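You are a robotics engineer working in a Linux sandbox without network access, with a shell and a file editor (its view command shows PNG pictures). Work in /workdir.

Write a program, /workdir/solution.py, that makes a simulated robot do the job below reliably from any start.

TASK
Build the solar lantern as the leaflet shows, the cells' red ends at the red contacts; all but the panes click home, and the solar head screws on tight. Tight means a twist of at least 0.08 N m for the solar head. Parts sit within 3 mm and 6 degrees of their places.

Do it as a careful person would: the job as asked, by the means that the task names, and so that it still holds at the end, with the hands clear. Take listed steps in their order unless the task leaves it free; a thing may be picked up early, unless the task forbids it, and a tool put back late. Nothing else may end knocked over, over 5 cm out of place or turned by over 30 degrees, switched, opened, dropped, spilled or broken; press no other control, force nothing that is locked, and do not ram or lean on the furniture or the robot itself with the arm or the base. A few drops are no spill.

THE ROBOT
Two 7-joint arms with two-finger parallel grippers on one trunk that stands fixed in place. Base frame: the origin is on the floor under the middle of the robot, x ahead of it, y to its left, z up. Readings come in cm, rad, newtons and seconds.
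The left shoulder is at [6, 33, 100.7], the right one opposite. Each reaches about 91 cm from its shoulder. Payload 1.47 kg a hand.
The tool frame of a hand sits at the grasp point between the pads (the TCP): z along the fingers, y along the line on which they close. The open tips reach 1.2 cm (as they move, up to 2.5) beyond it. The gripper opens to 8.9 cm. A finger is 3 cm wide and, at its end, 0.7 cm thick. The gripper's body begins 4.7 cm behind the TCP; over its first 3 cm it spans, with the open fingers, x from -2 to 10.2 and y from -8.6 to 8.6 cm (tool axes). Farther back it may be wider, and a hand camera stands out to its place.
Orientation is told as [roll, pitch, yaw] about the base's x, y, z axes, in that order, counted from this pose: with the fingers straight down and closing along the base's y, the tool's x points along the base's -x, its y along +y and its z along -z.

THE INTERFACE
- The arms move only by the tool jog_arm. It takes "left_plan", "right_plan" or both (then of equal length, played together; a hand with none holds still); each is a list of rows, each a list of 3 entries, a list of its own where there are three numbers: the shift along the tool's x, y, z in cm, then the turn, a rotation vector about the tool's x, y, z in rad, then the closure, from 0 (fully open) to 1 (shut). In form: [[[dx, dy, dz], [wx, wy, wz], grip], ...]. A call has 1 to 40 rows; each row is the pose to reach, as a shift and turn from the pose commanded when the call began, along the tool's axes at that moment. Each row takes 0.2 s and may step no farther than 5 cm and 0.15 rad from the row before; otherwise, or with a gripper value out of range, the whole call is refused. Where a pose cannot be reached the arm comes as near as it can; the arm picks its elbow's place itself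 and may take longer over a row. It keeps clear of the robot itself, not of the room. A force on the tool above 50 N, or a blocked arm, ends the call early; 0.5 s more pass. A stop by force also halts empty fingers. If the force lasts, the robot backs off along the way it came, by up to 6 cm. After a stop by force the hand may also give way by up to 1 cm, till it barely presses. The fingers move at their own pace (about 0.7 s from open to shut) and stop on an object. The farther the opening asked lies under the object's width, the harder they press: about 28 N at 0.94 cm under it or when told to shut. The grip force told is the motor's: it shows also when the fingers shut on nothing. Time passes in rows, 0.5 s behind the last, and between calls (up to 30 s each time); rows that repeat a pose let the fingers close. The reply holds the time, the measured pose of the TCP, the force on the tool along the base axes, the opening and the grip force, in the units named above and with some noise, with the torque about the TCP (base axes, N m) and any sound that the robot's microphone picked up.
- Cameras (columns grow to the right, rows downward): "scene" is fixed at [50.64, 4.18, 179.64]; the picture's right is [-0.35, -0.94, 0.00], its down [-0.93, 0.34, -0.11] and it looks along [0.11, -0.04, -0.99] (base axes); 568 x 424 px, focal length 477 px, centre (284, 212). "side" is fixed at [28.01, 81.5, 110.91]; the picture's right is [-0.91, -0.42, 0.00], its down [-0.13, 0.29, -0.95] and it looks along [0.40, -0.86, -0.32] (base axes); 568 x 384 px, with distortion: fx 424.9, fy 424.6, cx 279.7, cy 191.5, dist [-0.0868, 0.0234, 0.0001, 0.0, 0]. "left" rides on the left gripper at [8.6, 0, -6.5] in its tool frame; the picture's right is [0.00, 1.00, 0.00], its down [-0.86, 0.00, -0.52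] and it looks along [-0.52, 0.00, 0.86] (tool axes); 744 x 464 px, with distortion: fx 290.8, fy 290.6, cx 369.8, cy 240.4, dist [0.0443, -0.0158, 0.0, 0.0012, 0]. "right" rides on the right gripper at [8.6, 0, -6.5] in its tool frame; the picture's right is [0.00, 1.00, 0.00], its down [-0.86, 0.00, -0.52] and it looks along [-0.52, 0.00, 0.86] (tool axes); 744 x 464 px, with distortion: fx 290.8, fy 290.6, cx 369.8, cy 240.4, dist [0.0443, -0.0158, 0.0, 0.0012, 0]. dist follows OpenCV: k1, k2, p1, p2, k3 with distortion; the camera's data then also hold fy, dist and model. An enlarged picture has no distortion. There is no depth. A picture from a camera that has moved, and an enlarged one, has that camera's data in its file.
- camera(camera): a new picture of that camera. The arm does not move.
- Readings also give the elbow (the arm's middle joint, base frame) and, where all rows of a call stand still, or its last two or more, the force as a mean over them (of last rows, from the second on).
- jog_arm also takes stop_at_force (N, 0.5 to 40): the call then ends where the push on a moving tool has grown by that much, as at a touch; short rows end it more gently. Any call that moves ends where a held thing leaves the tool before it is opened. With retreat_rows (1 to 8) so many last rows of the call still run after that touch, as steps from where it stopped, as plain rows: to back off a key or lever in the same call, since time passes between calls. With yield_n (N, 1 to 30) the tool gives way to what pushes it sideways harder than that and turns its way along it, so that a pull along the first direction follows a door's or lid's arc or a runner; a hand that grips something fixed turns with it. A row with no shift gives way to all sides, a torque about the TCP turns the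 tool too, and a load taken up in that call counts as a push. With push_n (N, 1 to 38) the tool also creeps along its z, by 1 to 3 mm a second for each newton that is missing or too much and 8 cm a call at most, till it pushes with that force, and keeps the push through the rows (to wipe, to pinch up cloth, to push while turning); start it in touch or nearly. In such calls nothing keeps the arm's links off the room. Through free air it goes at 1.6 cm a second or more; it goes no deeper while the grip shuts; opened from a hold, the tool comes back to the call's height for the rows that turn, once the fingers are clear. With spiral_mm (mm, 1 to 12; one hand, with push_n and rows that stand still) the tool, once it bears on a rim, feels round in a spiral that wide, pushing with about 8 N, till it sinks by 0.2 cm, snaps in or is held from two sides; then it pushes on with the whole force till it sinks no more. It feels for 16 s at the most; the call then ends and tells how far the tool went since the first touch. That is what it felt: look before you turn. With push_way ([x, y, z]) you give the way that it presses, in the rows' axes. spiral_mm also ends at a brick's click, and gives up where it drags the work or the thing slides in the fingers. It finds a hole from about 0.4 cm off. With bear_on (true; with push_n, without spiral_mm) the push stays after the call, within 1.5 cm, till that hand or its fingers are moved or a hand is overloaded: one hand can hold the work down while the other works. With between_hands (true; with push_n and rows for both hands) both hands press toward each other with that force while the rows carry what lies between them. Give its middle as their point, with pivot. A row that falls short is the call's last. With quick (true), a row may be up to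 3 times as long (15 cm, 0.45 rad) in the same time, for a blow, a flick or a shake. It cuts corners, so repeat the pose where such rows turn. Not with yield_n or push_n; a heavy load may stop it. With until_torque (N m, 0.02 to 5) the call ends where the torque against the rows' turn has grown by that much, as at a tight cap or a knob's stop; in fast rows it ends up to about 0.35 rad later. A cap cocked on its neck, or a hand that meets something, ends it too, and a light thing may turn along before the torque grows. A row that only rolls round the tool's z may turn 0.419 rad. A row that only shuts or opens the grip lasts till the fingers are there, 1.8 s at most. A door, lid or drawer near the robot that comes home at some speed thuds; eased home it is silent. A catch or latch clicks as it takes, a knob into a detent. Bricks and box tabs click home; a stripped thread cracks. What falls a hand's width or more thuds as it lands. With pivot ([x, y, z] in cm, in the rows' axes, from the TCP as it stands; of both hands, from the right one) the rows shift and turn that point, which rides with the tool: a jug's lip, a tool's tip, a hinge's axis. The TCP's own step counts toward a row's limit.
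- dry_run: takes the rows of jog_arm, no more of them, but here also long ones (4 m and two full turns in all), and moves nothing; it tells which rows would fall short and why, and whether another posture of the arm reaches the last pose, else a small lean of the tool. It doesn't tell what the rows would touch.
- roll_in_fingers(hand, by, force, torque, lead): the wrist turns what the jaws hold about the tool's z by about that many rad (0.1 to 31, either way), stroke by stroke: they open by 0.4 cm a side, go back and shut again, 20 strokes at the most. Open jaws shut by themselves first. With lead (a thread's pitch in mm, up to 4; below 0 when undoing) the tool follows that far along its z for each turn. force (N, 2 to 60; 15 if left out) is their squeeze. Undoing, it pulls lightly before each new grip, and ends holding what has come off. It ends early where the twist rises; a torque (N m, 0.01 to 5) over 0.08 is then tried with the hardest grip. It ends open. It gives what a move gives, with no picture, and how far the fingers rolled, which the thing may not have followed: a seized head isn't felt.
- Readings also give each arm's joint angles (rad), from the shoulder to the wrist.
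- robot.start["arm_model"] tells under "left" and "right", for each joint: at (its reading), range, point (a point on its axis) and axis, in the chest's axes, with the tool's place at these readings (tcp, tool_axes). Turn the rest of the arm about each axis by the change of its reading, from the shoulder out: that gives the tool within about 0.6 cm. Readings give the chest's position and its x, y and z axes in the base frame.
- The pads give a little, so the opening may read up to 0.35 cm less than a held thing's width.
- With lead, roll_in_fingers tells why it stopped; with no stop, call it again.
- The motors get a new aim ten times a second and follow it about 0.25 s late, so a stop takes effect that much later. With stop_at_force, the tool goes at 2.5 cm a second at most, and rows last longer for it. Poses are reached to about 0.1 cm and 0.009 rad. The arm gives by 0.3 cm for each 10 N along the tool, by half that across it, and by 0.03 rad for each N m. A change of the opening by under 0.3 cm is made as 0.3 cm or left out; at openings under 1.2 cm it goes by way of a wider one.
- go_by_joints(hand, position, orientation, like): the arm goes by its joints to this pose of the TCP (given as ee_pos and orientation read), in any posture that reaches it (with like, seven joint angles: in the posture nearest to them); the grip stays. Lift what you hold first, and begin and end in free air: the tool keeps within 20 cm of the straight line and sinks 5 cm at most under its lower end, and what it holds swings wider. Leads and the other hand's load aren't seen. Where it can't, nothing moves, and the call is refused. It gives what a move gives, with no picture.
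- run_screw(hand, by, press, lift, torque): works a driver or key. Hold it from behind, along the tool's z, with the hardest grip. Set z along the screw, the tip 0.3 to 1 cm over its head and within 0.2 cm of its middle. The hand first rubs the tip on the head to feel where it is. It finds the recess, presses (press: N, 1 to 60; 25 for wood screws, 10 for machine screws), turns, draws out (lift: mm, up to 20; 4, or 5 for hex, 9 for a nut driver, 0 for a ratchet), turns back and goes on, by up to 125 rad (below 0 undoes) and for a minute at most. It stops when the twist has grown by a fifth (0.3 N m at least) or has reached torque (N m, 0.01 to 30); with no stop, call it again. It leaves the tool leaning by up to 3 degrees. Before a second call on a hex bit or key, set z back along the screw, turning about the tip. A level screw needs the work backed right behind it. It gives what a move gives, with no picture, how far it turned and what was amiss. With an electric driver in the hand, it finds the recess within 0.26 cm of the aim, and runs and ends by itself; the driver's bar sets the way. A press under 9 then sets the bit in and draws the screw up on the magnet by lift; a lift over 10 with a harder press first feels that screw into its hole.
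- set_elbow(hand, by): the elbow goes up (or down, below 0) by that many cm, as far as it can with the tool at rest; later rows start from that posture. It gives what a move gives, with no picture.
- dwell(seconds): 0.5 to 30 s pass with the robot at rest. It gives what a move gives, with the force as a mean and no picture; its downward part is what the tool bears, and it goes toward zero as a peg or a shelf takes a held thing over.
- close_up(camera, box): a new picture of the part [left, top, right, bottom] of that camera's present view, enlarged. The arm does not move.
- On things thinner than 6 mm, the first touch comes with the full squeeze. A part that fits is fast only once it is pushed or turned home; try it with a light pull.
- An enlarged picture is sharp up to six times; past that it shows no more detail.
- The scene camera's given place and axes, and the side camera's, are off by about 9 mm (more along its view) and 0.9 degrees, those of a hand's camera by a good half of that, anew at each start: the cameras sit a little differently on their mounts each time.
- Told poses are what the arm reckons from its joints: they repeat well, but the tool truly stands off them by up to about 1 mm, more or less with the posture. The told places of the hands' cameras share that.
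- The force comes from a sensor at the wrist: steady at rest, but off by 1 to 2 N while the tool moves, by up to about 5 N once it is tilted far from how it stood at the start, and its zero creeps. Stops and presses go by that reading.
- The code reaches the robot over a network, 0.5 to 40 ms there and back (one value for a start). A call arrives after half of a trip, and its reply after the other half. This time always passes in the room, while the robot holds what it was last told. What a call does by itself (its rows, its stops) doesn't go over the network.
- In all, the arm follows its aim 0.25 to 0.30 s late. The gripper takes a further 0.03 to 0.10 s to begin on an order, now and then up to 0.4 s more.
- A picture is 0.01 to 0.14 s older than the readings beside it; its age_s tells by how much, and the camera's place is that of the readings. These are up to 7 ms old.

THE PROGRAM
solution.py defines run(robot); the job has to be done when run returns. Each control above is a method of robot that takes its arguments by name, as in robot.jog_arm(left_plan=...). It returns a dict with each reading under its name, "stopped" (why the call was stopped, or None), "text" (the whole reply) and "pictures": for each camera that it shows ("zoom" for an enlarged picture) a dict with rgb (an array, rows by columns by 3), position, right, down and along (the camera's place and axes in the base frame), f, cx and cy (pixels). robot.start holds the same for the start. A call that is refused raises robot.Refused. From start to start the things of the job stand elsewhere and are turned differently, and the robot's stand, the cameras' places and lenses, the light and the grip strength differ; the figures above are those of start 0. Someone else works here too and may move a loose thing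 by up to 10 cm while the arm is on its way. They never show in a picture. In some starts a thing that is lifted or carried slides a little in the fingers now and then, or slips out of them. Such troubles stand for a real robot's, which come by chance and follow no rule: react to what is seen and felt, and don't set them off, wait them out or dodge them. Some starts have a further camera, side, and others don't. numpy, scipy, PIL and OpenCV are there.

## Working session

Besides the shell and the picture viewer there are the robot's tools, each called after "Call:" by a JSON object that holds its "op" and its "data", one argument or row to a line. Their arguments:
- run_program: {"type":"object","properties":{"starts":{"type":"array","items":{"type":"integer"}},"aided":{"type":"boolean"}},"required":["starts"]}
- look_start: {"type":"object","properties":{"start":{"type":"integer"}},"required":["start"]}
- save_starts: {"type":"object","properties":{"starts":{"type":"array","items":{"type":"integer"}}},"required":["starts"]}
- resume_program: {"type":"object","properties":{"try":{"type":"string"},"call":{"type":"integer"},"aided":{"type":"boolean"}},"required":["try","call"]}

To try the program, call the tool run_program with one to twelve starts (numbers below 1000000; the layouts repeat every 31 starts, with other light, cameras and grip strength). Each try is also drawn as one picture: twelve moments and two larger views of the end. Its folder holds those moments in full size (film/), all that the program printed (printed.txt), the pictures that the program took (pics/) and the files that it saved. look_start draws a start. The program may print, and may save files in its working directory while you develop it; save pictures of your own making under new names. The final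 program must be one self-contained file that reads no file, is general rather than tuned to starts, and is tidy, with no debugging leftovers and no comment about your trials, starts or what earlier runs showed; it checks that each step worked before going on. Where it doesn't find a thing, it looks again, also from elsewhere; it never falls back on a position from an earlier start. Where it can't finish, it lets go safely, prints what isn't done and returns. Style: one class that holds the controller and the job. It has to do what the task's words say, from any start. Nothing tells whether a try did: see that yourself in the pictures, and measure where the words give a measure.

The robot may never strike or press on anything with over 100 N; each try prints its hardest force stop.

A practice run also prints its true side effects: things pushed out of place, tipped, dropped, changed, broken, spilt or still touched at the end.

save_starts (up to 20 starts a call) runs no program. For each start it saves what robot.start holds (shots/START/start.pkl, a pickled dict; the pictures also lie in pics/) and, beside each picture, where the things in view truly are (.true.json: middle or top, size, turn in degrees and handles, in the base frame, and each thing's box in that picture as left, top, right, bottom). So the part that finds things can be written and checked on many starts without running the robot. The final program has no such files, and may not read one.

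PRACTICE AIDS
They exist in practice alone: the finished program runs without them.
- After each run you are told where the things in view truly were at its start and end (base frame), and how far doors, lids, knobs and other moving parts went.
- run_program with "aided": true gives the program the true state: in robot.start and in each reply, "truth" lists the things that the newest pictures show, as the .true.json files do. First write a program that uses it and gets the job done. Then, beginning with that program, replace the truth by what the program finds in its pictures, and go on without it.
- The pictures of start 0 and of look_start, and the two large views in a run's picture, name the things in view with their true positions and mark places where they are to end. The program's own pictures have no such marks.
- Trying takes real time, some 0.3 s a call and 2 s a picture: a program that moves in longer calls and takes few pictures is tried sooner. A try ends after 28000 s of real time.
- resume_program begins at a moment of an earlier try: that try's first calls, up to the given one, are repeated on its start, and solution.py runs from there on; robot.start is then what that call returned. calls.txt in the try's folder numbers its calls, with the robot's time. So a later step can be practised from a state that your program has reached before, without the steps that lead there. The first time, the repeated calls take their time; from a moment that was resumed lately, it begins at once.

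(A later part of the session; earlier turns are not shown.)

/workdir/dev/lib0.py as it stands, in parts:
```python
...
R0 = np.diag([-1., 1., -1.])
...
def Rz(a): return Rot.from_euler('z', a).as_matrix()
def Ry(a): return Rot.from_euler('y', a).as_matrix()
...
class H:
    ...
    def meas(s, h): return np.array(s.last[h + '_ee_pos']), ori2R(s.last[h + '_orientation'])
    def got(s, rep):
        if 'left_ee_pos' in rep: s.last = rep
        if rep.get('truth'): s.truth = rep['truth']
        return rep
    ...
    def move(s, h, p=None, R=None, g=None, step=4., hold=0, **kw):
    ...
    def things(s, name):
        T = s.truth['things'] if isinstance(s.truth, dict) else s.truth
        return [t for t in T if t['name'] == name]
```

```bash
cd /workdir; ls -R runs/003_start0; cat runs/003_start0/calls.txt
```

```text
runs/003_start0:
calls.txt
film
film.png
pics
printed.txt
solution.py

runs/003_start0/film:
00_0s.png
01_0s.png
02_0s.png
03_0s.png
04_0s.png
05_0s.png
06_3s.png
07_3s.png
08_3s.png
09_3s.png
10_3s.png
11_3s.png

runs/003_start0/pics:
000_left.json
000_left.png
000_right.json
000_right.png
000_scene.json
000_scene.png
000_side.json
000_side.png
001_zoom.json
001_zoom.png
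004_left.json
004_left.png
005_zoom.json
005_zoom.png
1 0.1 s close_up
2 1.4 s jog_arm
3 2.9 s jog_arm
4 2.9 s camera
5 3.0 s close_up
```

View /workdir/runs/003_start0/pics/005_zoom.png

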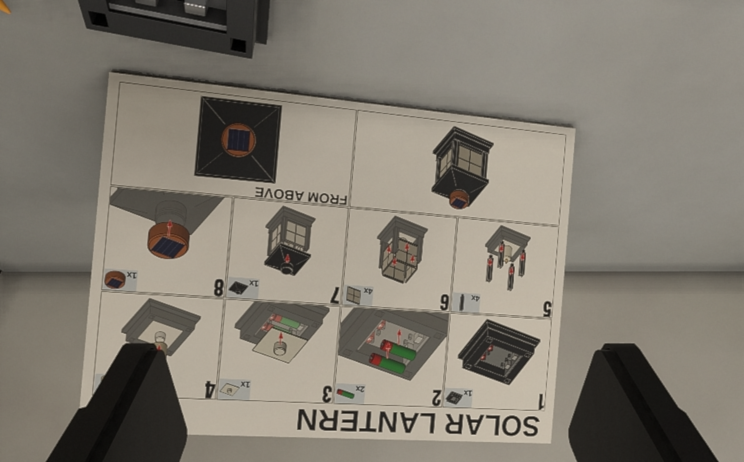

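View /workdir/runs/003_start0/pics/004_left.png

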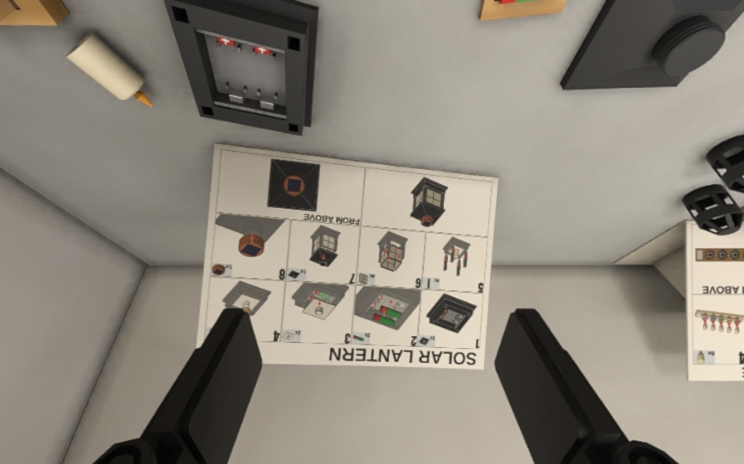

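```bash
cd /workdir; cat >> dev/lib0.py <<'E'
    def project(s, h, P):
        p, R = s.meas(h)
        c = p + R @ np.array([8.65, 0, -6.5]); a = 0.5434
        right = R @ [0, 1, 0]; down = R @ [-math.cos(a), 0, -math.sin(a)]; al = R @ [-math.sin(a), 0, math.cos(a)]
        d = np.array(P) - c
        x, y = d @ right / (d @ al), d @ down / (d @ al); r2 = x * x + y * y; k = 1 + 0.0443 * r2 - 0.0158 * r2 * r2
        return 369.8 + 290.8 * x * k, 240.4 + 290.6 * y * k, d @ al
    def zoom(s, h, P, half, name=None):
        u, v, z = s.project(h, P); hv = max(half * 290.8 / z, 232 / 6); hu = hv * 744 / 464
        u = min(max(u, hu), 744 - hu); v = min(max(v, hv), 464 - hv)
        rep = s.r.close_up(camera=h, box=[max(0, int(u - hu)), max(0, int(v - hv)), min(744, int(u + hu)), min(464, int(v + hv))])
        if rep.get('truth'): s.truth = rep['truth']
        return rep['pictures']['zoom']
    def view(s, h, P, dist, yaw=0., pitch=0., off=0.):
        """camera looks at P from dist; pitch 0 = tool vertical; off = angle of P above image centre"""
        R = Rz(yaw) @ Ry(pitch) @ R0; a = 0.5434 - off
        al = R @ [-math.sin(a), 0, math.cos(a)]
        p = np.array(P) - al * dist - R @ np.array([8.65, 0, -6.5])
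        return s.move(h, p, R)
E
cat > dev/e2.py <<'E'
def run(robot):
    h = H(robot)
    T = {n: [np.array(t['centre']) for t in h.things(n)] for n in ['lantern base','battery cover','electric candle','lantern roof','solar head','corner post','rechargeable cell','lantern pane']}
    h.move('left', [60, 13, 105], R0)
    h.move('left', [78, 6, 103], Ry(-0.7) @ R0)
    robot.camera(camera='left')
    for b in ([370,200,570,325],[170,200,370,325],[370,120,570,245],[170,120,370,245],[370,40,570,165],[170,40,370,165]):
        robot.close_up(camera='left', box=b)
    h.move('left', [68, 6, 103], R0)
    for n, half, d in (('lantern base', 7.5, 24), ('battery cover', 5, 20), ('rechargeable cell', 5, 20), ('lantern roof', 8, 24), ('solar head', 3.5, 20)):
        P = np.mean(T[n], 0)
        h.view('left', P, d, 0, 0, 0.0); h.zoom('left', P, half)
        h.view('left', P, d, 0, 0, 0.45); h.zoom('left', P, half)
    h.move('left', [45, 30, 103], R0)
    for n, half, d in (('lantern base', 7.5, 24), ('electric candle', 4.5, 26), ('lantern pane', 9, 30), ('corner post', 9, 30)):
        P = np.mean(T[n], 0)
        h.view('right', P, d, 0.5, 0, 0.0); h.zoom('right', P, half)
        h.view('right', P, d, 0, 0, 0.45); h.zoom('right', P, half)
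    P = T['corner post'][1] + [0, 0, 6]
    h.view('right', P, 16, 0, 0, 0.54); h.zoom('right', P, 2)
    h.view('right', P, 18, 0, 0, 0.); h.zoom('right', P, 2)
E
cat dev/lib0.py dev/e2.py > solution.py
```

```text
(no output)
```

Call:
{"op": "run_program", "data": {
  "starts": [0],
  "aided": true
}}

```text
start 0: the program ran to its end; ended at 46 s after 51 calls; force stops 0; side effects: none; picture: runs/004_start0/film.png
truly, at the start (base frame, cm): lantern base middle [79.0, -4.8, 75.8], turned 166.0 degrees; lantern pane middle [69.2, -22.8, 79.6], turned -2.0 degrees; lantern pane middle [69.0, -27.2, 79.6], turned -2.0 degrees; lantern pane middle [68.9, -31.6, 79.6], turned -2.0 degrees; lantern pane middle [68.7, -36.0, 79.6], turned -2.0 degrees; rechargeable cell middle [68.7, 20.9, 75.2], turned -86.0 degrees; rechargeable cell middle [72.9, 21.2, 75.2], turned -86.0 degrees; battery cover middle [64.4, 8.8, 74.9], turned -57.0 degrees; electric candle middle [80.0, -19.0, 75.7], turned 23.0 degrees; corner post middle [55.4, -11.8, 80.6], turned -88.0 degrees; corner post middle [55.6, -16.6, 80.6], turned -88.0 degrees; corner post middle [55.7, -21.4, 80.6], turned -88.0 degrees; corner post middle [55.9, -26.2, 80.6], turned -88.0 degrees; lantern roof middle [75.7, 34.8, 77.0], turned -89.0 degrees; solar head middle [58.3, 39.4, 75.1], turned 155.0 degrees; post holder middle [55.7, -19.0, 75.1], turned -88.0 degrees
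truly, at the end (base frame, cm): lantern base middle [79.0, -4.8, 75.8], turned 166.0 degrees; lantern pane middle [69.2, -22.8, 79.6], turned -2.0 degrees; lantern pane middle [69.0, -27.2, 79.6], turned -2.0 degrees; lantern pane middle [68.9, -31.6, 79.6], turned -2.0 degrees; lantern pane middle [68.7, -36.0, 79.6], turned -2.0 degrees; rechargeable cell middle [68.7, 20.9, 75.2], turned -86.0 degrees; rechargeable cell middle [72.9, 21.2, 75.2], turned -86.0 degrees; battery cover middle [64.4, 8.8, 74.9], turned -57.0 degrees; electric candle middle [80.0, -19.0, 75.7], turned 23.0 degrees; corner post middle [55.4, -11.8, 80.6], turned -88.0 degrees; corner post middle [55.6, -16.6, 80.6], turned -88.0 degrees; corner post middle [55.7, -21.4, 80.6], turned -88.0 degrees; corner post middle [55.9, -26.2, 80.6], turned -88.0 degrees; lantern roof middle [75.7, 34.8, 77.0], turned -89.0 degrees; solar head middle [58.3, 39.4, 75.1], turned 155.0 degrees; post holder middle [55.7, -19.0, 75.1], turned -88.0 degrees
1.05 85.82] err [-15.75  10.62   8.11] [-0.002 -0.073 -0.   ] F [0.1, 0.2, 0.0] w 8.89 0.0 None None [] 15.1
left to [77.58 21.05 88.61] err [-15.97  10.58   8.66] [-0.002 -0.068 -0.002] F [-0.5, 0.0, -0.1] w 8.89 0.0 None None [] 16.3
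left to [71.94 34.8  91.04] err [-15.99  10.41   8.28] [-0.    -0.073 -0.002] F [-0.4, 0.1, 0.0] w 8.89 0.0 None None [] 18.5
left to [82.11 34.8  94.4 ] err [-16.35  10.56   9.02] [-0.    -0.073 -0.002] F [-0.3, -0.3, -0.2] w 8.89 0.1 None None [] 20.4
left to [56.61 39.4  85.72] err [-15.68  10.63   7.19] [-0.    -0.075 -0.002] F [-0.3, -0.2, 0.3] w 8.89 0.1 None None [] 22.6
left to [65.08 39.4  88.51] err [-15.9   10.58   7.76] [-0.    -0.071 -0.002] F [-0.2, -0.2, -0.3] w 8.89 0.2 None None [] 23.9
left to [ 45  30 103] err [-16.83  10.55   6.29] [-0.    -0.074 -0.002] F [-0.2, -0.1, -0.1] w 8.89 0.1 None None [] 26.6
right to [75.7  -6.6  89.84] err [-3.6  -1.36  1.33] [ 0.001 -0.005 -0.046] F [0.3, 0.2, 0.0] w 8.89 0.1 None None [] 30.5
right to [85.41 -4.8  93.2 ] err [-13.15  -3.24  -2.05] [-0.001 -0.008  0.44 ] F [0.2, 0.0, 0.0] w 8.89 0.1 None None [] 32.1
right to [ 75.79 -21.3   91.45] err [-4.17  6.46 -0.94] [ 0.007 -0.007  0.109] F [-0.1, -0.3, -0.2] w 8.89 0.1 None None [] 33.5
right to [ 86.23 -19.    95.09] err [-13.11   4.85  -3.93] [ 0.001 -0.012  0.526] F [-0.2, 0.6, 0.1] w 8.89 0.0 None None [] 34.4
right to [ 62.93 -32.69  98.78] err [ 7.28 13.23 -6.96] [ 0.004 -0.012  0.128] F [0.2, 0.4, 0.5] w 8.89 0.1 None None [] 35.5
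right to [ 74.8  -29.4  102.97] err [-0.98 11.16 -9.9 ] [-0.004 -0.015  0.461] F [0.2, -0.3, 0.2] w 8.89 0.0 None None [] 37.3
right to [ 49.63 -22.29  99.78] err [16.76  6.28 -8.31] [-0.011 -0.018  0.123] F [0.6, -0.1, 0.1] w 8.89 0.0 stopped in row 4 (right hand): the arm was blocked (upper arm on something outside); the commanded pose is now the measured one None [] 40.2
right to [ 61.5  -19.   103.97] err [ 2.24  3.65 -6.49] [-0.007 -0.011  0.332] F [0.5, -0.4, -0.1] w 8.89 0.1 stopped in row 4 (right hand): the arm was blocked (upper arm on something outside); the commanded pose is now the measured one None [] 42.4
right to [ 64.2 -16.6  96.1] err [ 0.   -0.02 -0.04] [ 0.005  0.004 -0.002] F [0.3, -0.3, 0.2] w 8.89 0.1 None None [] 43.9
right to [ 54.94 -16.6   95.51] err [8.92 1.55 0.45] [ 0.005  0.002 -0.002] F [0.4, -0.2, 0.1] w 8.89 0.1 stopped in row 2 (right hand): the arm was blocked (upper arm on something outside); the commanded pose is now the measured one None [] 45.6
```

```bash
cd /workdir; cut -c1-250 runs/004_start0/printed.txt | head -12; ls runs/004_start0/pics | grep png
```

```text
left to [ 60  13 105] err [0.04 0.   0.09] [ 0.     0.002 -0.002] F [0.1, -0.1, 0.1] w 8.89 0.1 None None [] 1.4
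left to [ 78   6 103] err [ 0.    0.06 -0.01] [ 0.    -0.    -0.003] F [-0.7, -0.2, 0.5] w 8.89 0.1 None None [] 3.7
left to [ 68   6 103] err [ 0.97  0.17 -0.06] [ 0.002 -0.072  0.002] F [-0.3, -0.4, -0.3] w 8.89 0.1 None None [] 5.6
left to [75.24 -4.8  89.84] err [-6.17 10.61 12.61] [ 0.002 -0.072  0.   ] F [-0.3, 0.2, 0.0] w 8.89 0.1 None None [] 6.6
left to [85.41 -4.8  93.2 ] err [-16.3   10.47   9.24] [ 0.    -0.073  0.   ] F [-0.2, -0.1, 0.0] w 8.89 0.0 None None [] 8.1
left to [62.71  8.8  85.52] err [-15.74  10.57   7.64] [-0.    -0.075 -0.002] F [0.1, 0.0, 0.2] w 8.89 0.1 None None [] 10.6
left to [71.18  8.8  88.31] err [-15.84  10.53   8.21] [-0.    -0.071 -0.002] F [-0.1, 0.1, 0.1] w 8.89 0.1 None None [] 11.7
left to [69.11 21.05 85.82] err [-15.75  10.62   8.11] [-0.002 -0.073 -0.   ] F [0.1, 0.2, 0.0] w 8.89 0.0 None None [] 15.1
left to [77.58 21.05 88.61] err [-15.97  10.58   8.66] [-0.002 -0.068 -0.002] F [-0.5, 0.0, -0.1] w 8.89 0.0 None None [] 16.3
left to [71.94 34.8  91.04] err [-15.99  10.41   8.28] [-0.    -0.073 -0.002] F [-0.4, 0.1, 0.0] w 8.89 0.0 None None [] 18.5
left to [82.11 34.8  94.4 ] err [-16.35  10.56   9.02] [-0.    -0.073 -0.002] F [-0.3, -0.3, -0.2] w 8.89 0.1 None None [] 20.4
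left to [56.61 39.4  85.72] err [-15.68  10.63   7.19] [-0.    -0.075 -0.002] F [-0.3, -0.2, 0.3] w 8.89 0.1 None None [] 22.6
000_left.png
000_right.png
000_scene.png
000_side.png
003_left.png
004_zoom.png
005_zoom.png
006_zoom.png
007_zoom.png
008_zoom.png
009_zoom.png
013_zoom.png
015_zoom.png
017_zoom.png
020_zoom.png
022_zoom.png
024_zoom.png
027_zoom.png
029_zoom.png
031_zoom.png
034_zoom.png
038_zoom.png
040_zoom.png
042_zoom.png
044_zoom.png
047_zoom.png
049_zoom.png
051_zoom.png
054_zoom.png
056_zoom.png
058_zoom.png
```

View /workdir/runs/004_start0/film.png

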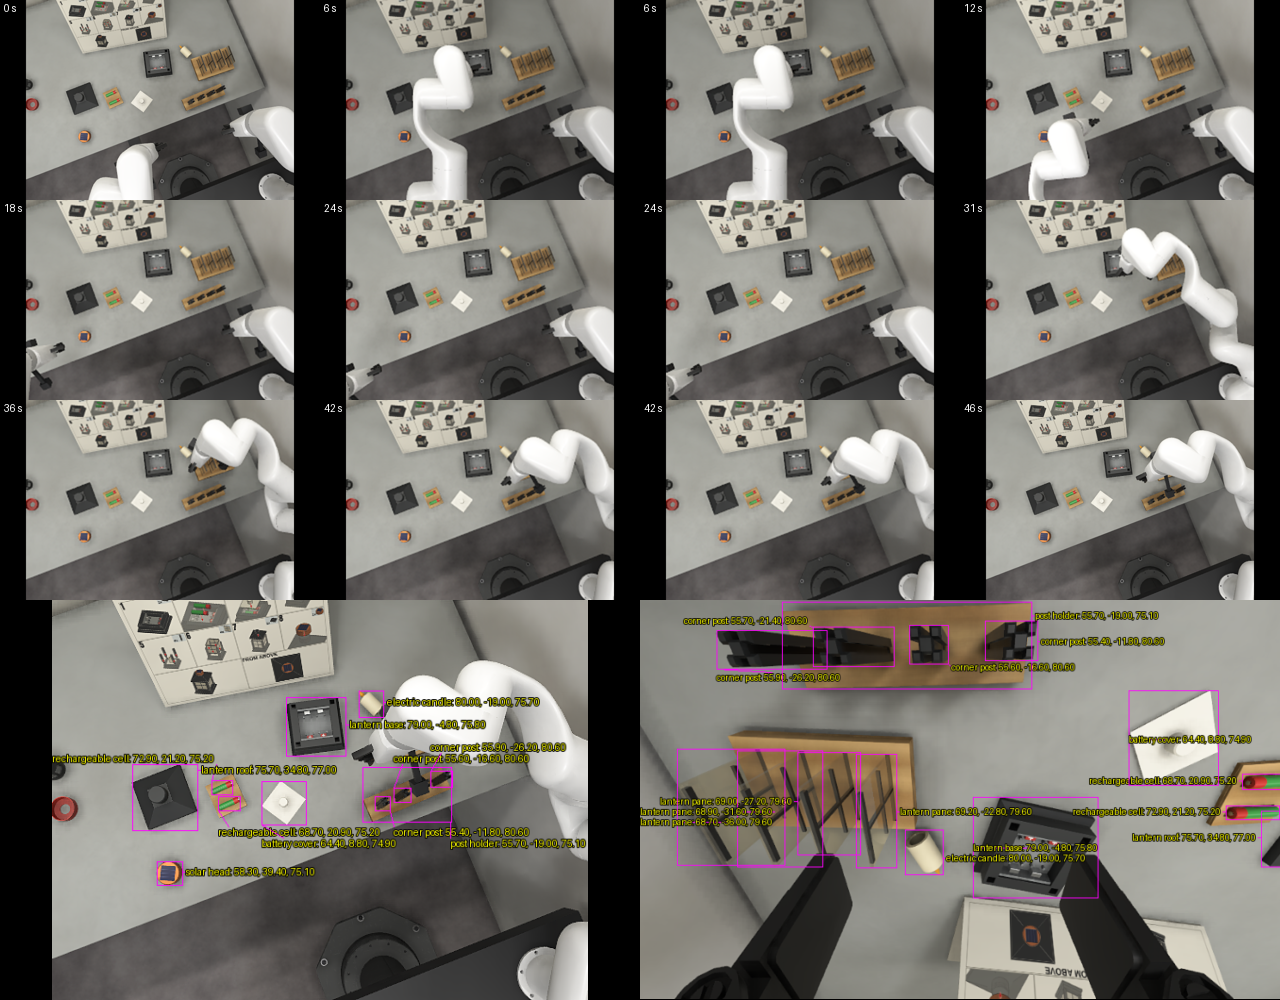

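```bash
cd /workdir; cat > mont.py <<'E'
import sys, cv2, numpy as np
def mont(files, out, cols=2, flip=False, scale=1., gain=1., gamma=1.):
    ims=[]
    for f in files:
        im=cv2.imread(f) if isinstance(f,str) else f
        if flip: im=im[::-1,::-1].copy()
        if gamma!=1 or gain!=1: im=np.clip(255*(im/255.*gain)**gamma,0,255).astype(np.uint8)
        im=cv2.resize(im,(int(744*scale),int(464*scale)),interpolation=cv2.INTER_AREA if scale<1 else cv2.INTER_CUBIC)
        if isinstance(f,str): cv2.putText(im,f.split('/')[-1][:-4],(4,16),0,0.5,(0,255,255),1)
        ims.append(im)
    while len(ims)%cols: ims.append(np.zeros_like(ims[0]))
    cv2.imwrite(out,np.vstack([np.hstack(ims[i:i+cols]) for i in range(0,len(ims),cols)]))
if __name__=='__main__':
    import argparse, glob
    a=argparse.ArgumentParser(); a.add_argument('run'); a.add_argument('ids',nargs='+'); a.add_argument('-c',type=int,default=2); a.add_argument('-f',action='store_true'); a.add_argument('-s',type=float,default=1); a.add_argument('-g',type=float,default=1); a.add_argument('-o',default='view/m.png')
    a=a.parse_args()
    d=sorted(glob.glob(f'runs/{int(a.run):03d}_*'))[0]
    mont([sorted(glob.glob(f'{d}/pics/{int(i):03d}_*.png'))[0] for i in a.ids],a.o,a.c,a.f,a.s,gamma=a.g)
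E
python3 mont.py 4 9 8 7 6 5 4 -f
```

```text
(no output)
```

View /workdir/view/m.png

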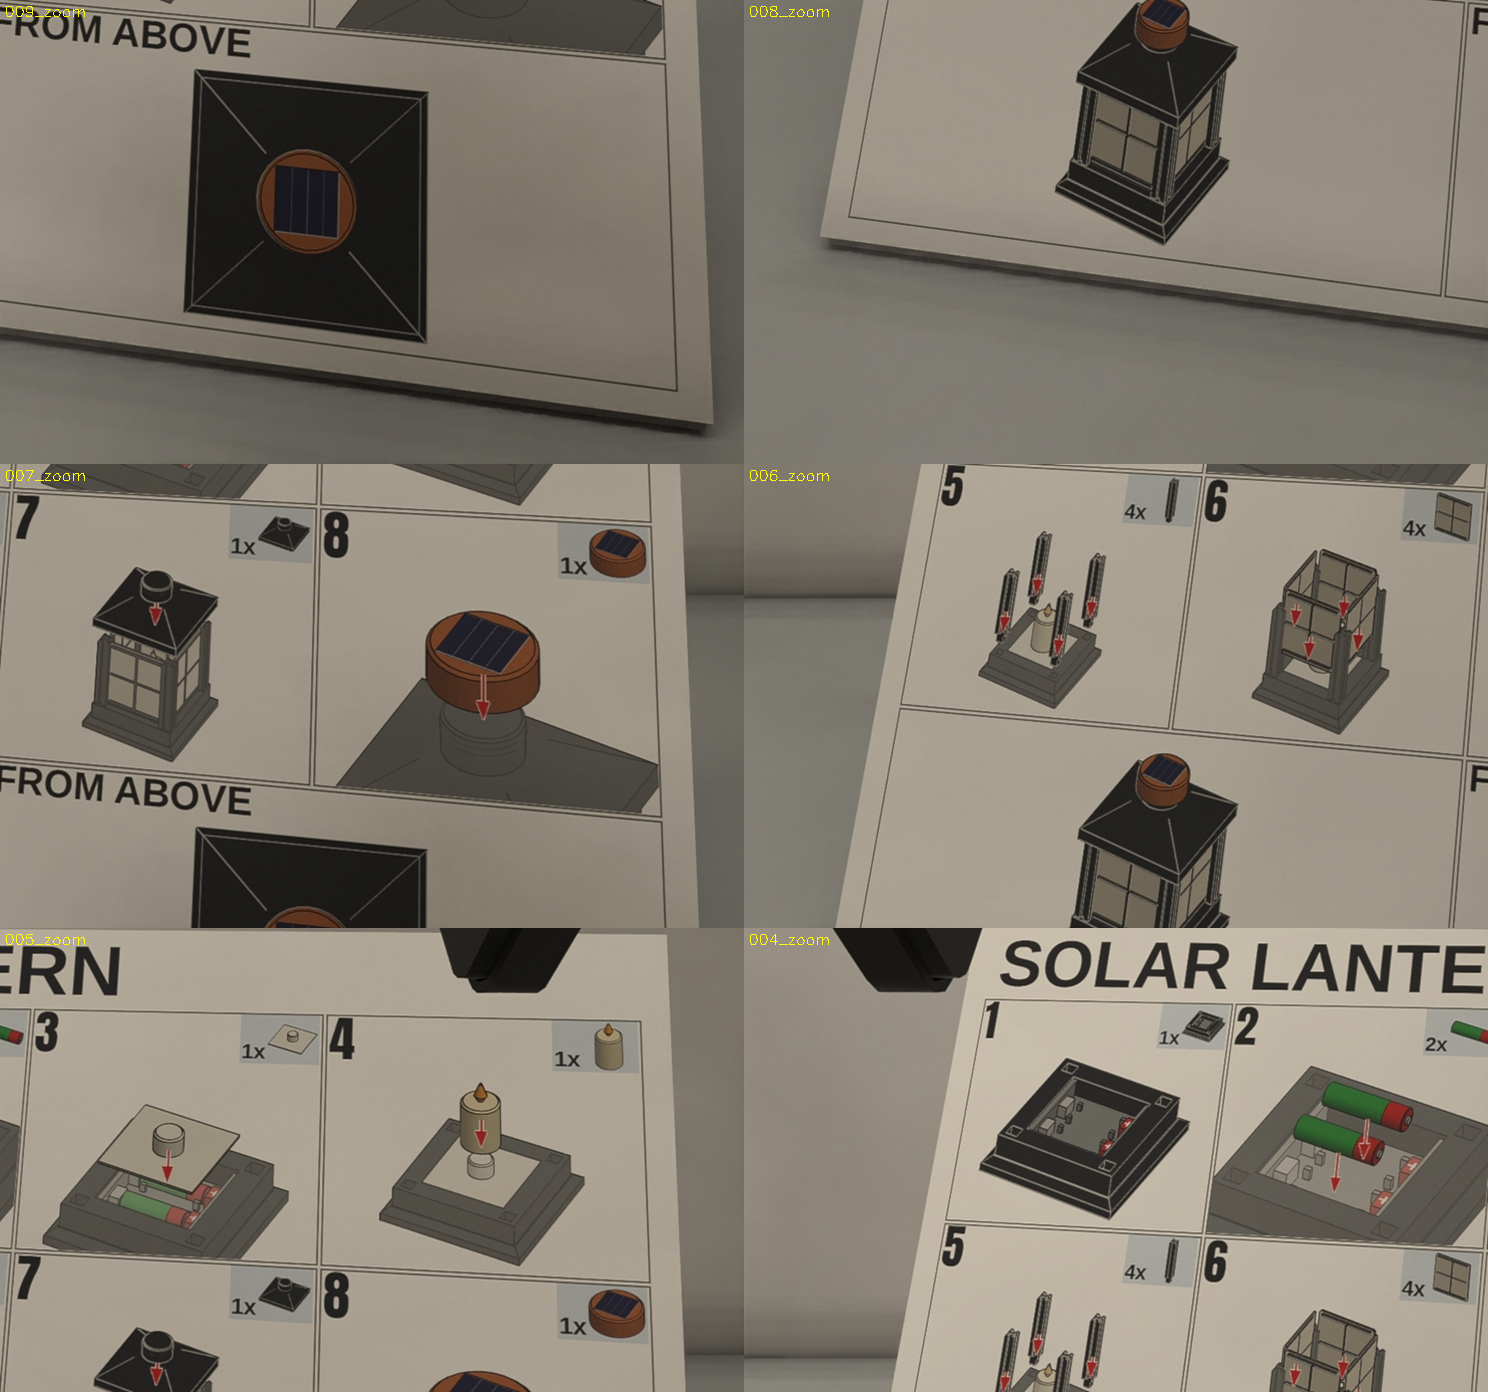

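```bash
cd /workdir; cat > dev/kin0.py <<'E'
import pickle, numpy as np
from scipy.spatial.transform import Rotation as Rot
d=pickle.load(open('/workdir/shots/0/start.pkl','rb'))
for h in ('left','right'):
    m=d['arm_model'][h]
    def fk(q):
        T=np.eye(4); pts=[]; axs=[]
        for i in range(7):
            a=np.array(m['axis'][i]); a/=np.linalg.norm(a); p=np.array(m['point'][i])
            pts.append(T[:3,:3]@p+T[:3,3]); axs.append(T[:3,:3]@a)
            R=Rot.from_rotvec(a*(q[i]-m['at'][i])).as_matrix(); M=np.eye(4); M[:3,:3]=R; M[:3,3]=p-R@p
            T=T@M
        return T[:3,:3]@m['tcp']+T[:3,3], T[:3,:3]@np.array(m['tool_axes']).T, pts, axs
    p,R,pts,axs=fk(np.zeros(7))
    print(h,p.round(2),R.round(3)); 
    for a,b in zip(pts,axs): print(a.round(2),b.round(3))
for s in range(31):
    d=pickle.load(open(f'/workdir/shots/{s}/start.pkl','rb'))
    print(s,d['left_joint angles'],d['right_joint angles'],d['left_orientation'],d['right_orientation'], d['right_elbow'])
E
python3 dev/kin0.py; python3 mont.py 4 0 56 58 54 51 44 -s 0.8
```

```text
left [-4.11 33.   88.24] [[-1. -0.  0.]
 [ 0. -1.  0.]
 [ 0.  0.  1.]]
[ 6. 33.  0.] [ 0.  0. -1.]
[ 6. 33.  0.] [0. 1. 0.]
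[ 6.  33.  29.3] [ 0. -0. -1.]
[11.25 33.   29.3 ] [ 0.  1. -0.]
[ 3.49 33.   63.56] [ 0. -0. -1.]
[ 3.49 33.   63.56] [ 0.  1. -0.]
[-4.11 33.   73.26] [-0. -0. -1.]
right [ -4.08 -32.99  88.22] [[-1. -0. -0.]
 [ 0. -1.  0.]
 [-0.  0.  1.]]
[  6. -33.   0.] [0. 0. 1.]
[  6. -33.   0.] [0. 1. 0.]
[  6.  -33.   29.3] [-0. -0.  1.]
[ 11.25 -33.    29.3 ] [-0.  1. -0.]
[  3.51 -33.    63.55] [0. 0. 1.]
[  3.51 -33.    63.55] [ 0.  1. -0.]
[ -4.09 -33.    73.24] [-0.  0.  1.]
0 [0.77, -0.175, -0.278, 2.039, -0.049, 1.271, -2.628] [0.476, -0.36, -0.122, 2.211, -0.045, 1.29, -2.77] [0.0, 0.0, 0.0] [0.0, 0.0, 0.002] [1.5, -36.11, 129.99]
1 [1.304, -0.319, -0.744, 1.995, -0.218, 1.393, -2.519] [0.609, -0.337, -0.225, 2.218, -0.077, 1.251, -2.721] [0.001, 0.001, -0.002] [0.002, 0.0, 0.0] [2.71, -36.7, 130.01]
2 [0.567, -0.148, 0.133, 1.854, 0.021, 1.438, -2.445] [-1.381, -0.393, 0.932, 2.056, 0.321, 1.34, 2.578] [0.0, 0.002, 0.002] [0.0, 0.0, 0.0] [8.61, -24.0, 129.0]
3 [0.482, 0.024, 0.122, 1.887, -0.003, 1.23, -2.538] [-1.133, -0.656, 0.935, 2.192, 0.522, 1.403, 2.735] [0.0, 0.0, 0.0] [0.002, 0.0, 0.0] [3.32, -17.32, 125.79]
4 [0.77, -0.304, -0.127, 2.073, -0.038, 1.368, -2.485] [-1.061, -0.288, 0.909, 2.135, 0.244, 1.199, 2.878] [-0.002, 0.0, 0.002] [0.002, 0.002, 0.002] [7.11, -26.39, 129.7]
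5 [0.623, -0.164, 0.077, 1.972, 0.014, 1.332, -2.447] [-0.843, -0.642, 0.686, 2.176, 0.389, 1.497, 2.848] [-0.002, -0.002, 0.0] [0.0, 0.0, 0.0] [-1.0, -20.11, 126.6]
6 [0.571, -0.152, 0.131, 1.955, 0.021, 1.337, -2.445] [-1.614, -0.405, 1.346, 1.977, 0.414, 1.285, 2.731] [0.0, 0.0, 0.002] [0.002, 0.0, 0.0] [11.6, -22.81, 128.09]
7 [0.579, -0.14, 0.131, 1.93, 0.019, 1.351, -2.436] [-0.881, -0.618, 0.693, 2.236, 0.382, 1.417, 2.794] [0.0, 0.0, 0.0] [-0.002, 0.0, 0.0] [-0.09, -20.3, 126.9]
8 [0.637, -0.176, 0.054, 1.894, 0.01, 1.422, -2.454] [-0.962, -0.855, 0.744, 2.22, 0.538, 1.616, 2.752] [-0.002, 0.0, -0.002] [0.0, 0.0, -0.002] [-2.31, -14.91, 122.81]
9 [0.574, -0.18, 0.11, 1.946, 0.019, 1.374, -2.463] [-0.911, -0.457, 0.782, 2.19, 0.332, 1.302, 2.868] [0.0, 0.0, 0.0] [0.002, -0.002, 0.002] [3.01, -23.09, 128.59]
10 [0.475, -0.126, 0.028, 1.915, 0.003, 1.353, -2.641] [-1.084, -0.693, 0.709, 2.169, 0.429, 1.539, 2.625] [0.0, 0.0, -0.002] [0.0, 0.0, 0.0] [1.7, -17.59, 125.79]
11 [0.869, -0.274, -0.195, 1.983, -0.052, 1.428, -2.454] [0.36, -0.459, -0.087, 2.115, -0.038, 1.484, -2.855] [-0.002, 0.0, -0.001] [0.0, 0.0, -0.002] [-1.59, -36.38, 129.3]
12 [0.572, -0.169, 0.12, 1.988, 0.021, 1.323, -2.457] [-1.091, -0.73, 0.684, 2.238, 0.438, 1.515, 2.569] [0.0, 0.0, 0.0] [0.002, -0.002, 0.0] [1.29, -16.81, 125.3]
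13 [0.901, -0.138, -0.38, 2.026, -0.054, 1.243, -2.601] [-1.126, -0.658, 0.895, 2.166, 0.503, 1.445, 2.726] [0.0, 0.0, 0.0] [0.0, 0.0, 0.0] [3.09, -17.41, 125.9]
14 [0.869, -0.274, -0.197, 1.953, -0.054, 1.457, -2.456] [-1.033, -0.639, 0.82, 2.278, 0.463, 1.354, 2.714] [0.0, 0.0, 0.0] [-0.002, -0.002, 0.0] [1.8, -18.49, 126.28]
15 [0.501, -0.063, 0.044, 1.925, 0.002, 1.279, -2.597] [0.36, -0.438, -0.075, 2.093, -0.031, 1.487, -2.848] [0.002, 0.0, -0.002] [0.0, 0.0, 0.0] [-1.09, -36.08, 129.41]
16 [0.461, 0.087, 0.194, 1.597, -0.017, 1.457, -2.485] [0.742, -0.469, -0.538, 2.21, -0.241, 1.347, -2.834] [0.0, -0.002, 0.0] [0.0, 0.0, 0.0] [1.0, -41.19, 128.9]
17 [0.744, -0.269, -0.089, 1.99, -0.024, 1.421, -2.482] [0.48, -0.393, -0.145, 2.251, -0.056, 1.279, -2.782] [0.002, 0.0, -0.002] [0.001, 0.0, 0.002] [0.69, -36.61, 129.77]
18 [0.51, 0.016, 0.087, 1.878, -0.002, 1.248, -2.545] [-1.126, -0.635, 0.946, 2.162, 0.51, 1.408, 2.766] [0.0, 0.0, 0.0] [-0.002, 0.0, 0.0] [3.39, -17.7, 126.11]
19 [0.499, -0.063, 0.042, 1.95, 0.002, 1.255, -2.602] [0.696, -0.56, -0.368, 2.248, -0.195, 1.426, -2.733] [0.002, 0.0, -0.002] [0.0, 0.0, 0.0] [-1.59, -41.8, 128.1]
20 [0.768, -0.166, -0.274, 2.058, -0.047, 1.244, -2.628] [-0.895, -0.48, 0.785, 2.133, 0.339, 1.372, 2.902] [0.0, 0.0, 0.002] [0.0, 0.0, 0.0] [2.49, -22.71, 128.4]
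21 [0.761, -0.302, -0.12, 1.998, -0.037, 1.443, -2.491] [-1.546, -0.867, 1.122, 1.993, 0.757, 1.607, 2.56] [0.0, 0.0, 0.0] [0.0, 0.0, 0.0] [10.22, -12.02, 121.41]
22 [0.883, -0.295, -0.216, 2.0, -0.063, 1.431, -2.456] [-0.958, -0.855, 0.649, 2.171, 0.478, 1.695, 2.71] [0.0, 0.0, 0.0] [0.0, 0.0, -0.002] [-2.51, -15.31, 123.1]
23 [0.637, -0.18, 0.052, 1.916, 0.012, 1.401, -2.454] [-1.072, -0.686, 0.747, 2.215, 0.447, 1.478, 2.648] [-0.003, -0.002, 0.002] [0.0, 0.0, 0.0] [1.69, -17.6, 125.8]
24 [0.466, -0.11, 0.031, 2.089, 0.003, 1.164, -2.646] [0.347, -0.48, -0.086, 2.257, -0.042, 1.363, -2.864] [0.002, 0.0, 0.0] [0.0, 0.0, 0.0] [-2.19, -36.5, 129.1]
25 [0.981, -0.168, -0.461, 2.011, -0.077, 1.281, -2.592] [0.354, -0.412, -0.056, 2.089, -0.023, 1.464, -2.834] [-0.002, 0.0, 0.002] [0.0, 0.0, 0.0] [-0.41, -35.7, 129.6]
26 [0.497, -0.045, 0.052, 1.976, 0.003, 1.211, -2.594] [-1.133, -0.693, 0.792, 2.136, 0.471, 1.538, 2.653] [0.0, 0.0, 0.0] [0.0, 0.0, 0.0] [2.71, -16.98, 125.61]
27 [0.695, -0.229, -0.03, 1.93, -0.007, 1.44, -2.475] [-1.251, -0.794, 0.997, 2.271, 0.654, 1.415, 2.599] [0.0, 0.0, 0.0] [0.003, -0.002, 0.0] [4.2, -13.71, 123.29]
28 [0.476, -0.077, 0.049, 2.016, 0.005, 1.201, -2.616] [-1.201, -0.389, 0.983, 2.035, 0.33, 1.342, 2.81] [-0.002, 0.0, 0.004] [0.0, 0.0, 0.0] [7.01, -23.61, 128.89]
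29 [0.705, -0.199, -0.227, 2.011, -0.045, 1.325, -2.648] [0.379, -0.564, 0.065, 2.431, 0.037, 1.272, -2.719] [0.0, 0.0, 0.0] [0.0, 0.0, 0.0] [-4.51, -36.8, 128.29]
30 [0.712, -0.133, -0.204, 2.028, -0.028, 1.243, -2.623] [-0.848, -0.658, 0.672, 2.21, 0.393, 1.484, 2.819] [0.0, 0.0, 0.0] [0.0, 0.0, 0.0] [-1.3, -19.81, 126.4]
```

View /workdir/view/m.png

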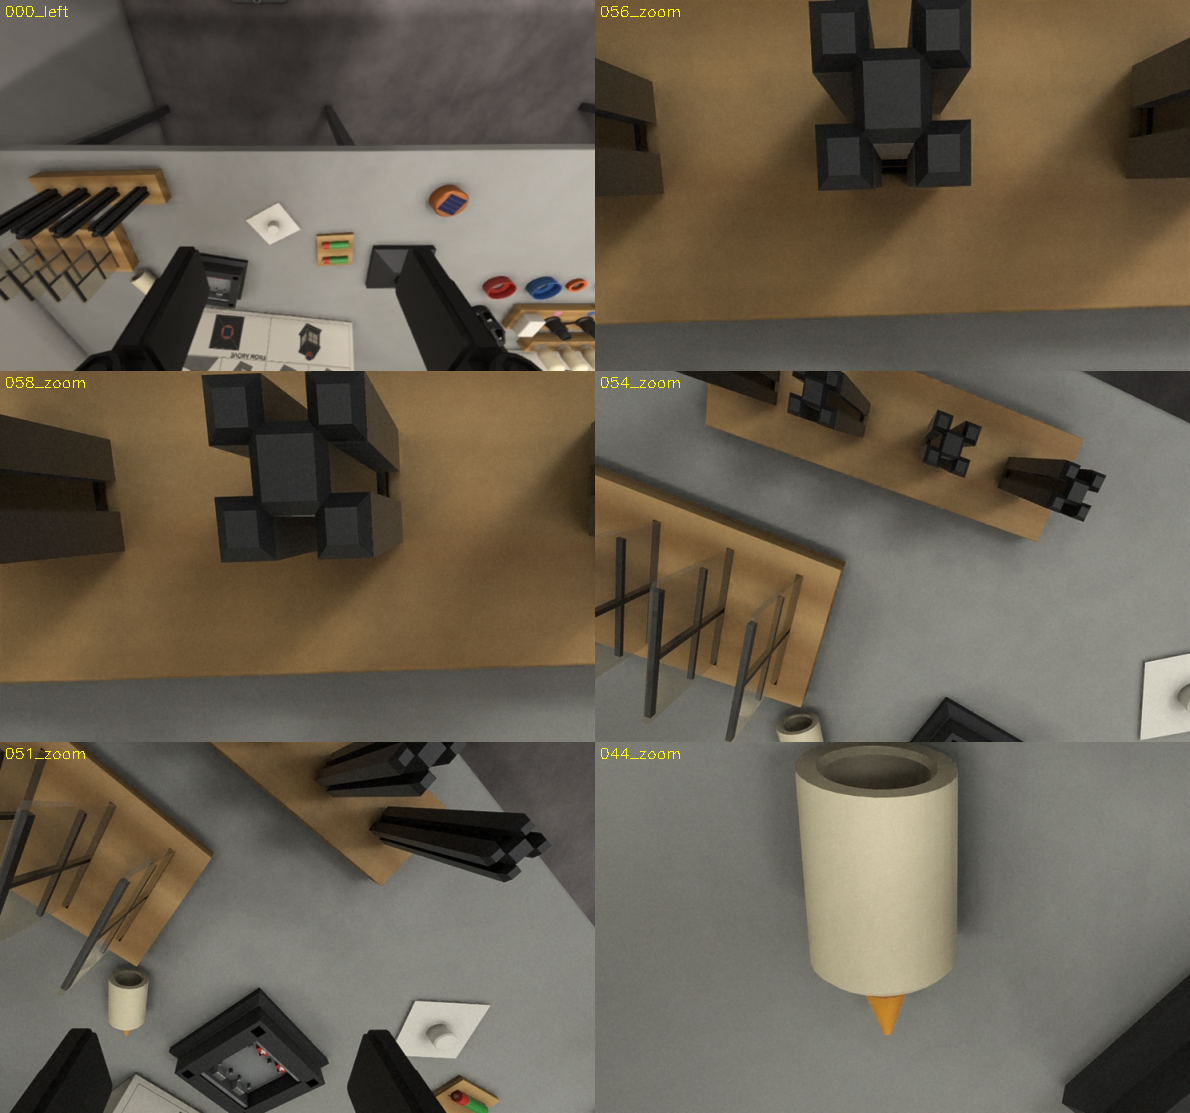

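```bash
cd /workdir; cat >> dev/lib0.py <<'E'
    # ---- kinematics
    def fk(s, h, q):
        m = s.r.start['arm_model'][h]; Rm = np.eye(3); t = np.array([0, 0, 100.7]); pts = []; axs = []
        for i in range(7):
            a = np.array(m['axis'][i]); a = a / np.linalg.norm(a); p = np.array(m['point'][i])
            pts.append(Rm @ p + t); axs.append(Rm @ a)
            Ri = cv2.Rodrigues(a * (q[i] - m['at'][i]))[0]
            t = t + Rm @ (p - Ri @ p); Rm = Rm @ Ri
        return Rm @ m['tcp'] + t, Rm @ np.array(m['tool_axes']).T, np.array(pts), np.array(axs)
    def ik(s, h, p, R, j3=0.):
        sh = np.array([6, 33 if h == 'left' else -33]); az = math.atan2(p[1] - sh[1], p[0] - sh[0])
        q = np.array([az * (-1 if h == 'left' else 1), 0.4, j3, 1.8, 0, 0.9, 0])
        _, Rq, _, ax = s.fk(h, q)
        x = Rq.T @ R[:, 0]; q[6] = math.atan2(x[1], x[0]) * np.sign(ax[6] @ Rq[:, 2])
        free = [0, 1, 3, 4, 5, 6]
        for it in range(60):
            pq, Rq, pts, ax = s.fk(h, q)
            e = np.r_[(p - pq) / 30, Rot.from_matrix(R @ Rq.T).as_rotvec()]
            if np.abs(e).max() < 1e-4: break
            J = np.vstack([np.cross(ax, pq - pts).T / 30, ax.T])[:, free]
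            d = J.T @ np.linalg.solve(J @ J.T + 1e-3 * np.eye(6), e)
            q[free] += d * min(1, 0.4 / np.abs(d).max())
        q[6] = (q[6] + np.pi) % (2 * np.pi) - np.pi
        rg = np.array(s.r.start['arm_model'][h]['range'])
        return q, np.abs(e).max() < 1e-3 and (q > rg[:, 0] + .03).all() and (q < rg[:, 1] - .03).all()
    def goj(s, h, p, R, j3=0.):
        p = np.array(p, float); q, ok = s.ik(h, p, R, j3)
        if not ok: print('unreachable', h, p, q.round(2)); return None
        try:
            rep = s.got(s.r.go_by_joints(hand=h, position=p.tolist(), orientation=Rot.from_matrix(R @ R0).as_euler('xyz').tolist(), like=q.tolist()))
        except s.r.Refused as e:
            print('refused', e); return None
        s.cmd[h] = (p, R) if not rep['stopped'] else s.meas(h)
        pm, Rm = s.meas(h)
        print(h, 'goj', p.round(2), 'err', np.round(pm - p, 2), np.round(Rot.from_matrix(Rm @ R.T).as_rotvec(), 3), 'q', q.round(2), rep[h + '_joint angles'], rep[h + '_elbow'], rep['stopped'], rep['clock'])
        return rep
    def viewj(s, h, P, dist, yaw=0., pitch=0., off=0., j3=0.):
        R = Rz(yaw) @ Ry(pitch) @ R0; a = 0.5434 - off
        al = R @ [-math.sin(a), 0, math.cos(a)]
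        p = np.array(P) - al * dist - R @ np.array([8.65, 0, -6.5])
        return s.goj(h, p, R, j3)
E
cat > dev/e3.py <<'E'
def run(robot):
    h = H(robot); pi = np.pi
    T = {n: [np.array(t['centre']) for t in h.things(n)] for n in ['lantern base','battery cover','electric candle','lantern roof','solar head','corner post','rechargeable cell','lantern pane']}
    print(h.goj('left', [45, 25, 105], Rz(pi) @ R0)['text'])
    h.goj('right', [45, -25, 105], Rz(pi) @ R0, 0.3)
    robot.camera(camera='side'); robot.close_up(camera='side', box=[200, 0, 500, 200]); robot.camera(camera='scene')
    P = T['lantern base'][0]; print(h.things('lantern base'))
    for yaw, off, d in ((pi, 0.54, 18), (pi, 0., 22), (pi / 2, 0., 22), (-pi / 2, 0, 22), (0, 0, 22), (pi * .75, -0.1, 22)):
        if h.viewj('right', P, d, yaw, 0, off): h.zoom('right', P, 7.5)
    P = np.mean(T['lantern pane'], 0)
    for yaw, off, d in ((pi, 0.54, 22), (pi / 2, 0., 28), (-pi / 2, 0, 28)):
        if h.viewj('right', P, d, yaw, 0, off): h.zoom('right', P, 9)
    P = T['corner post'][0] + [0, 0, 6]
    for yaw, off, d in ((pi, 0.54, 14), (pi, 0., 17), (-pi / 2, 0, 17)):
        if h.viewj('right', P, d, yaw, 0, off): h.zoom('right', P, 2)
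    h.goj('right', [45, -28, 105], Rz(pi) @ R0, 0.3)
    for n, half, d in (('battery cover', 5, 20), ('rechargeable cell', 5, 20), ('lantern roof', 8, 24), ('solar head', 3.5, 20)):
        P = np.mean(T[n], 0)
        if h.viewj('left', P, d, pi, 0, 0.54): h.zoom('left', P, half)
        if h.viewj('left', P, d + 2, pi, 0, 0.): h.zoom('left', P, half)
E
cat dev/lib0.py dev/e3.py > solution.py
```

```text
(no output)
```

Call:
{"op": "run_program", "data": {
  "starts": [8],
  "aided": true
}}

```text
start 8: the program ran to its end; ended at 56 s after 44 calls; force stops 0; side effects: none; picture: runs/005_start8/film.png
truly, at the start (base frame, cm): lantern base middle [58.5, -1.7, 75.8], turned -93.0 degrees; lantern pane middle [58.1, -20.7, 79.6], turned 1.0 degrees; lantern pane middle [58.2, -25.1, 79.6], turned 1.0 degrees; lantern pane middle [58.2, -29.5, 79.6], turned 1.0 degrees; lantern pane middle [58.3, -33.9, 79.6], turned 1.0 degrees; rechargeable cell middle [45.5, 19.6, 75.2], turned -107.0 degrees; rechargeable cell middle [49.5, 18.4, 75.2], turned -107.0 degrees; battery cover middle [45.2, -2.2, 74.9], turned 65.0 degrees; electric candle middle [58.1, -13.8, 75.7], turned 9.0 degrees; corner post middle [46.5, -16.5, 80.6], turned -89.0 degrees; corner post middle [46.6, -21.3, 80.6], turned -89.0 degrees; corner post middle [46.6, -26.1, 80.6], turned -89.0 degrees; corner post middle [46.7, -30.9, 80.6], turned -89.0 degrees; lantern roof middle [69.7, 15.3, 77.0], turned 94.0 degrees; solar head middle [57.7, 30.2, 75.1], turned 175.0 degrees; post holder middle [46.6, -23.7, 75.1], turned -89.0 degrees
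truly, at the end (base frame, cm): lantern base middle [58.5, -1.7, 75.8], turned -93.0 degrees; lantern pane middle [58.1, -20.7, 79.6], turned 1.0 degrees; lantern pane middle [58.2, -25.1, 79.6], turned 1.0 degrees; lantern pane middle [58.2, -29.5, 79.6], turned 1.0 degrees; lantern pane middle [58.3, -33.9, 79.6], turned 1.0 degrees; rechargeable cell middle [45.5, 19.6, 75.2], turned -107.0 degrees; rechargeable cell middle [49.5, 18.4, 75.2], turned -107.0 degrees; battery cover middle [45.2, -2.2, 74.9], turned 65.0 degrees; electric candle middle [58.1, -13.8, 75.7], turned 9.0 degrees; corner post middle [46.5, -16.5, 80.6], turned -89.0 degrees; corner post middle [46.6, -21.3, 80.6], turned -89.0 degrees; corner post middle [46.6, -26.1, 80.6], turned -89.0 degrees; corner post middle [46.7, -30.9, 80.6], turned -89.0 degrees; lantern roof middle [69.7, 15.3, 77.0], turned 94.0 degrees; solar head middle [57.7, 30.2, 75.1], turned 175.0 degrees; cell rest middle [47.5, 19.0, 74.4], turned -107.0 degrees
  -21.47  97.07] err [-0.06  0.04 -0.03] [ 0.002 -0.002 -0.   ] q [ 0.22  0.21  0.    1.76  0.    1.16 -1.35] [0.134, 0.211, 0.091, 1.77, -0.021, 1.159, -1.339] [17.1, -31.01, 128.21] None 33.4
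right goj [ 37.9 -16.5  94.1] err [-0.04  0.05 -0.02] [-0.002 -0.002 -0.002] q [ 0.48 -0.34  0.    2.46  0.    1.02  0.48] [0.485, -0.346, -0.005, 2.466, -0.005, 1.019, 0.485] [1.59, -35.3, 130.0] None 36.2
right goj [ 46.64 -16.5   94.65] err [ 0.   -0.01 -0.05] [-0.002  0.002 -0.001] q [ 0.39 -0.08  0.    2.19  0.    1.03  0.39] [0.442, -0.077, -0.056, 2.19, -0.005, 1.031, 0.391] [8.8, -32.0, 130.3] None 37.3
right goj [ 46.5  -16.36  94.65] err [0.02 0.01 0.04] [ 0.002 -0.003  0.004] q [ 0.39 -0.08  0.    2.19  0.    1.03 -1.18] [0.485, -0.084, -0.094, 2.196, -0.009, 1.026, -1.178] [8.6, -32.18, 130.29] None 39.8
right goj [ 45. -28. 105.] err [-0.03  0.02 -0.01] [-0.    -0.002 -0.002] q [-0.22 -0.31  0.3   2.1   0.09  1.34  0.04] [-0.202, -0.307, 0.284, 2.103, 0.087, 1.333, 0.051] [2.3, -30.69, 130.2] None 42.0
left goj [36.62 -2.2  88.4 ] err [ 0.02  0.07 -0.01] [ 0.    -0.002  0.004] q [0.86 0.09 0.   2.18 0.   0.87 0.86] [0.819, 0.093, 0.035, 2.185, -0.005, 0.862, 0.86] [11.28, 27.1, 129.4] None 44.2
left goj [47.93 -2.2  87.23] err [-0.12 -0.02  0.02] [-0.002 -0.002  0.004] q [0.7  0.36 0.   1.86 0.   0.92 0.7 ] [0.714, 0.353, -0.014, 1.868, 0.005, 0.922, 0.7] [17.39, 23.21, 126.39] None 46.2
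left goj [38.92 19.   88.7 ] err [ 0.04 -0.05  0.04] [-0.    -0.001 -0.001] q [ 0.4  -0.26  0.    2.56  0.    0.84  0.4 ] [0.41, -0.264, -0.007, 2.56, -0.002, 0.843, 0.405] [3.69, 34.0, 130.39] None 48.5
left goj [50.23 19.   87.53] err [-0.06  0.    0.01] [ 0.     0.    -0.001] q [0.31 0.1  0.   2.2  0.   0.84 0.31] [0.358, 0.098, -0.052, 2.206, 0.007, 0.838, 0.302] [13.6, 30.4, 129.41] None 50.5
left goj [61.13 15.3  94.5 ] err [-0.04  0.01 -0.04] [ 0.     0.    -0.001] q [0.31 0.38 0.   1.6  0.   1.16 0.31] [0.347, 0.382, -0.044, 1.606, 0.019, 1.155, 0.298] [20.89, 27.79, 125.9] None 52.0
unreachable left [74.49327982 15.3        92.75484729] [0.25 1.09 0.   0.47 0.   1.57 0.25]
left goj [49.12 30.2  88.6 ] err [ 0.   -0.07  0.05] [ 0.     0.    -0.001] q [ 0.06 -0.02  0.    2.31  0.    0.85  0.06] [0.124, -0.017, -0.058, 2.307, 0.0, 0.85, 0.066] [10.7, 32.7, 130.1] None 54.4
left goj [60.43 30.2  87.43] err [-0.02  0.   -0.01] [-0.002  0.    -0.001] q [0.05 0.35 0.   1.87 0.   0.93 0.05] [0.049, 0.344, 0.002, 1.871, 0.0, 0.925, 0.051] [20.8, 32.29, 126.5] None 56.5
```

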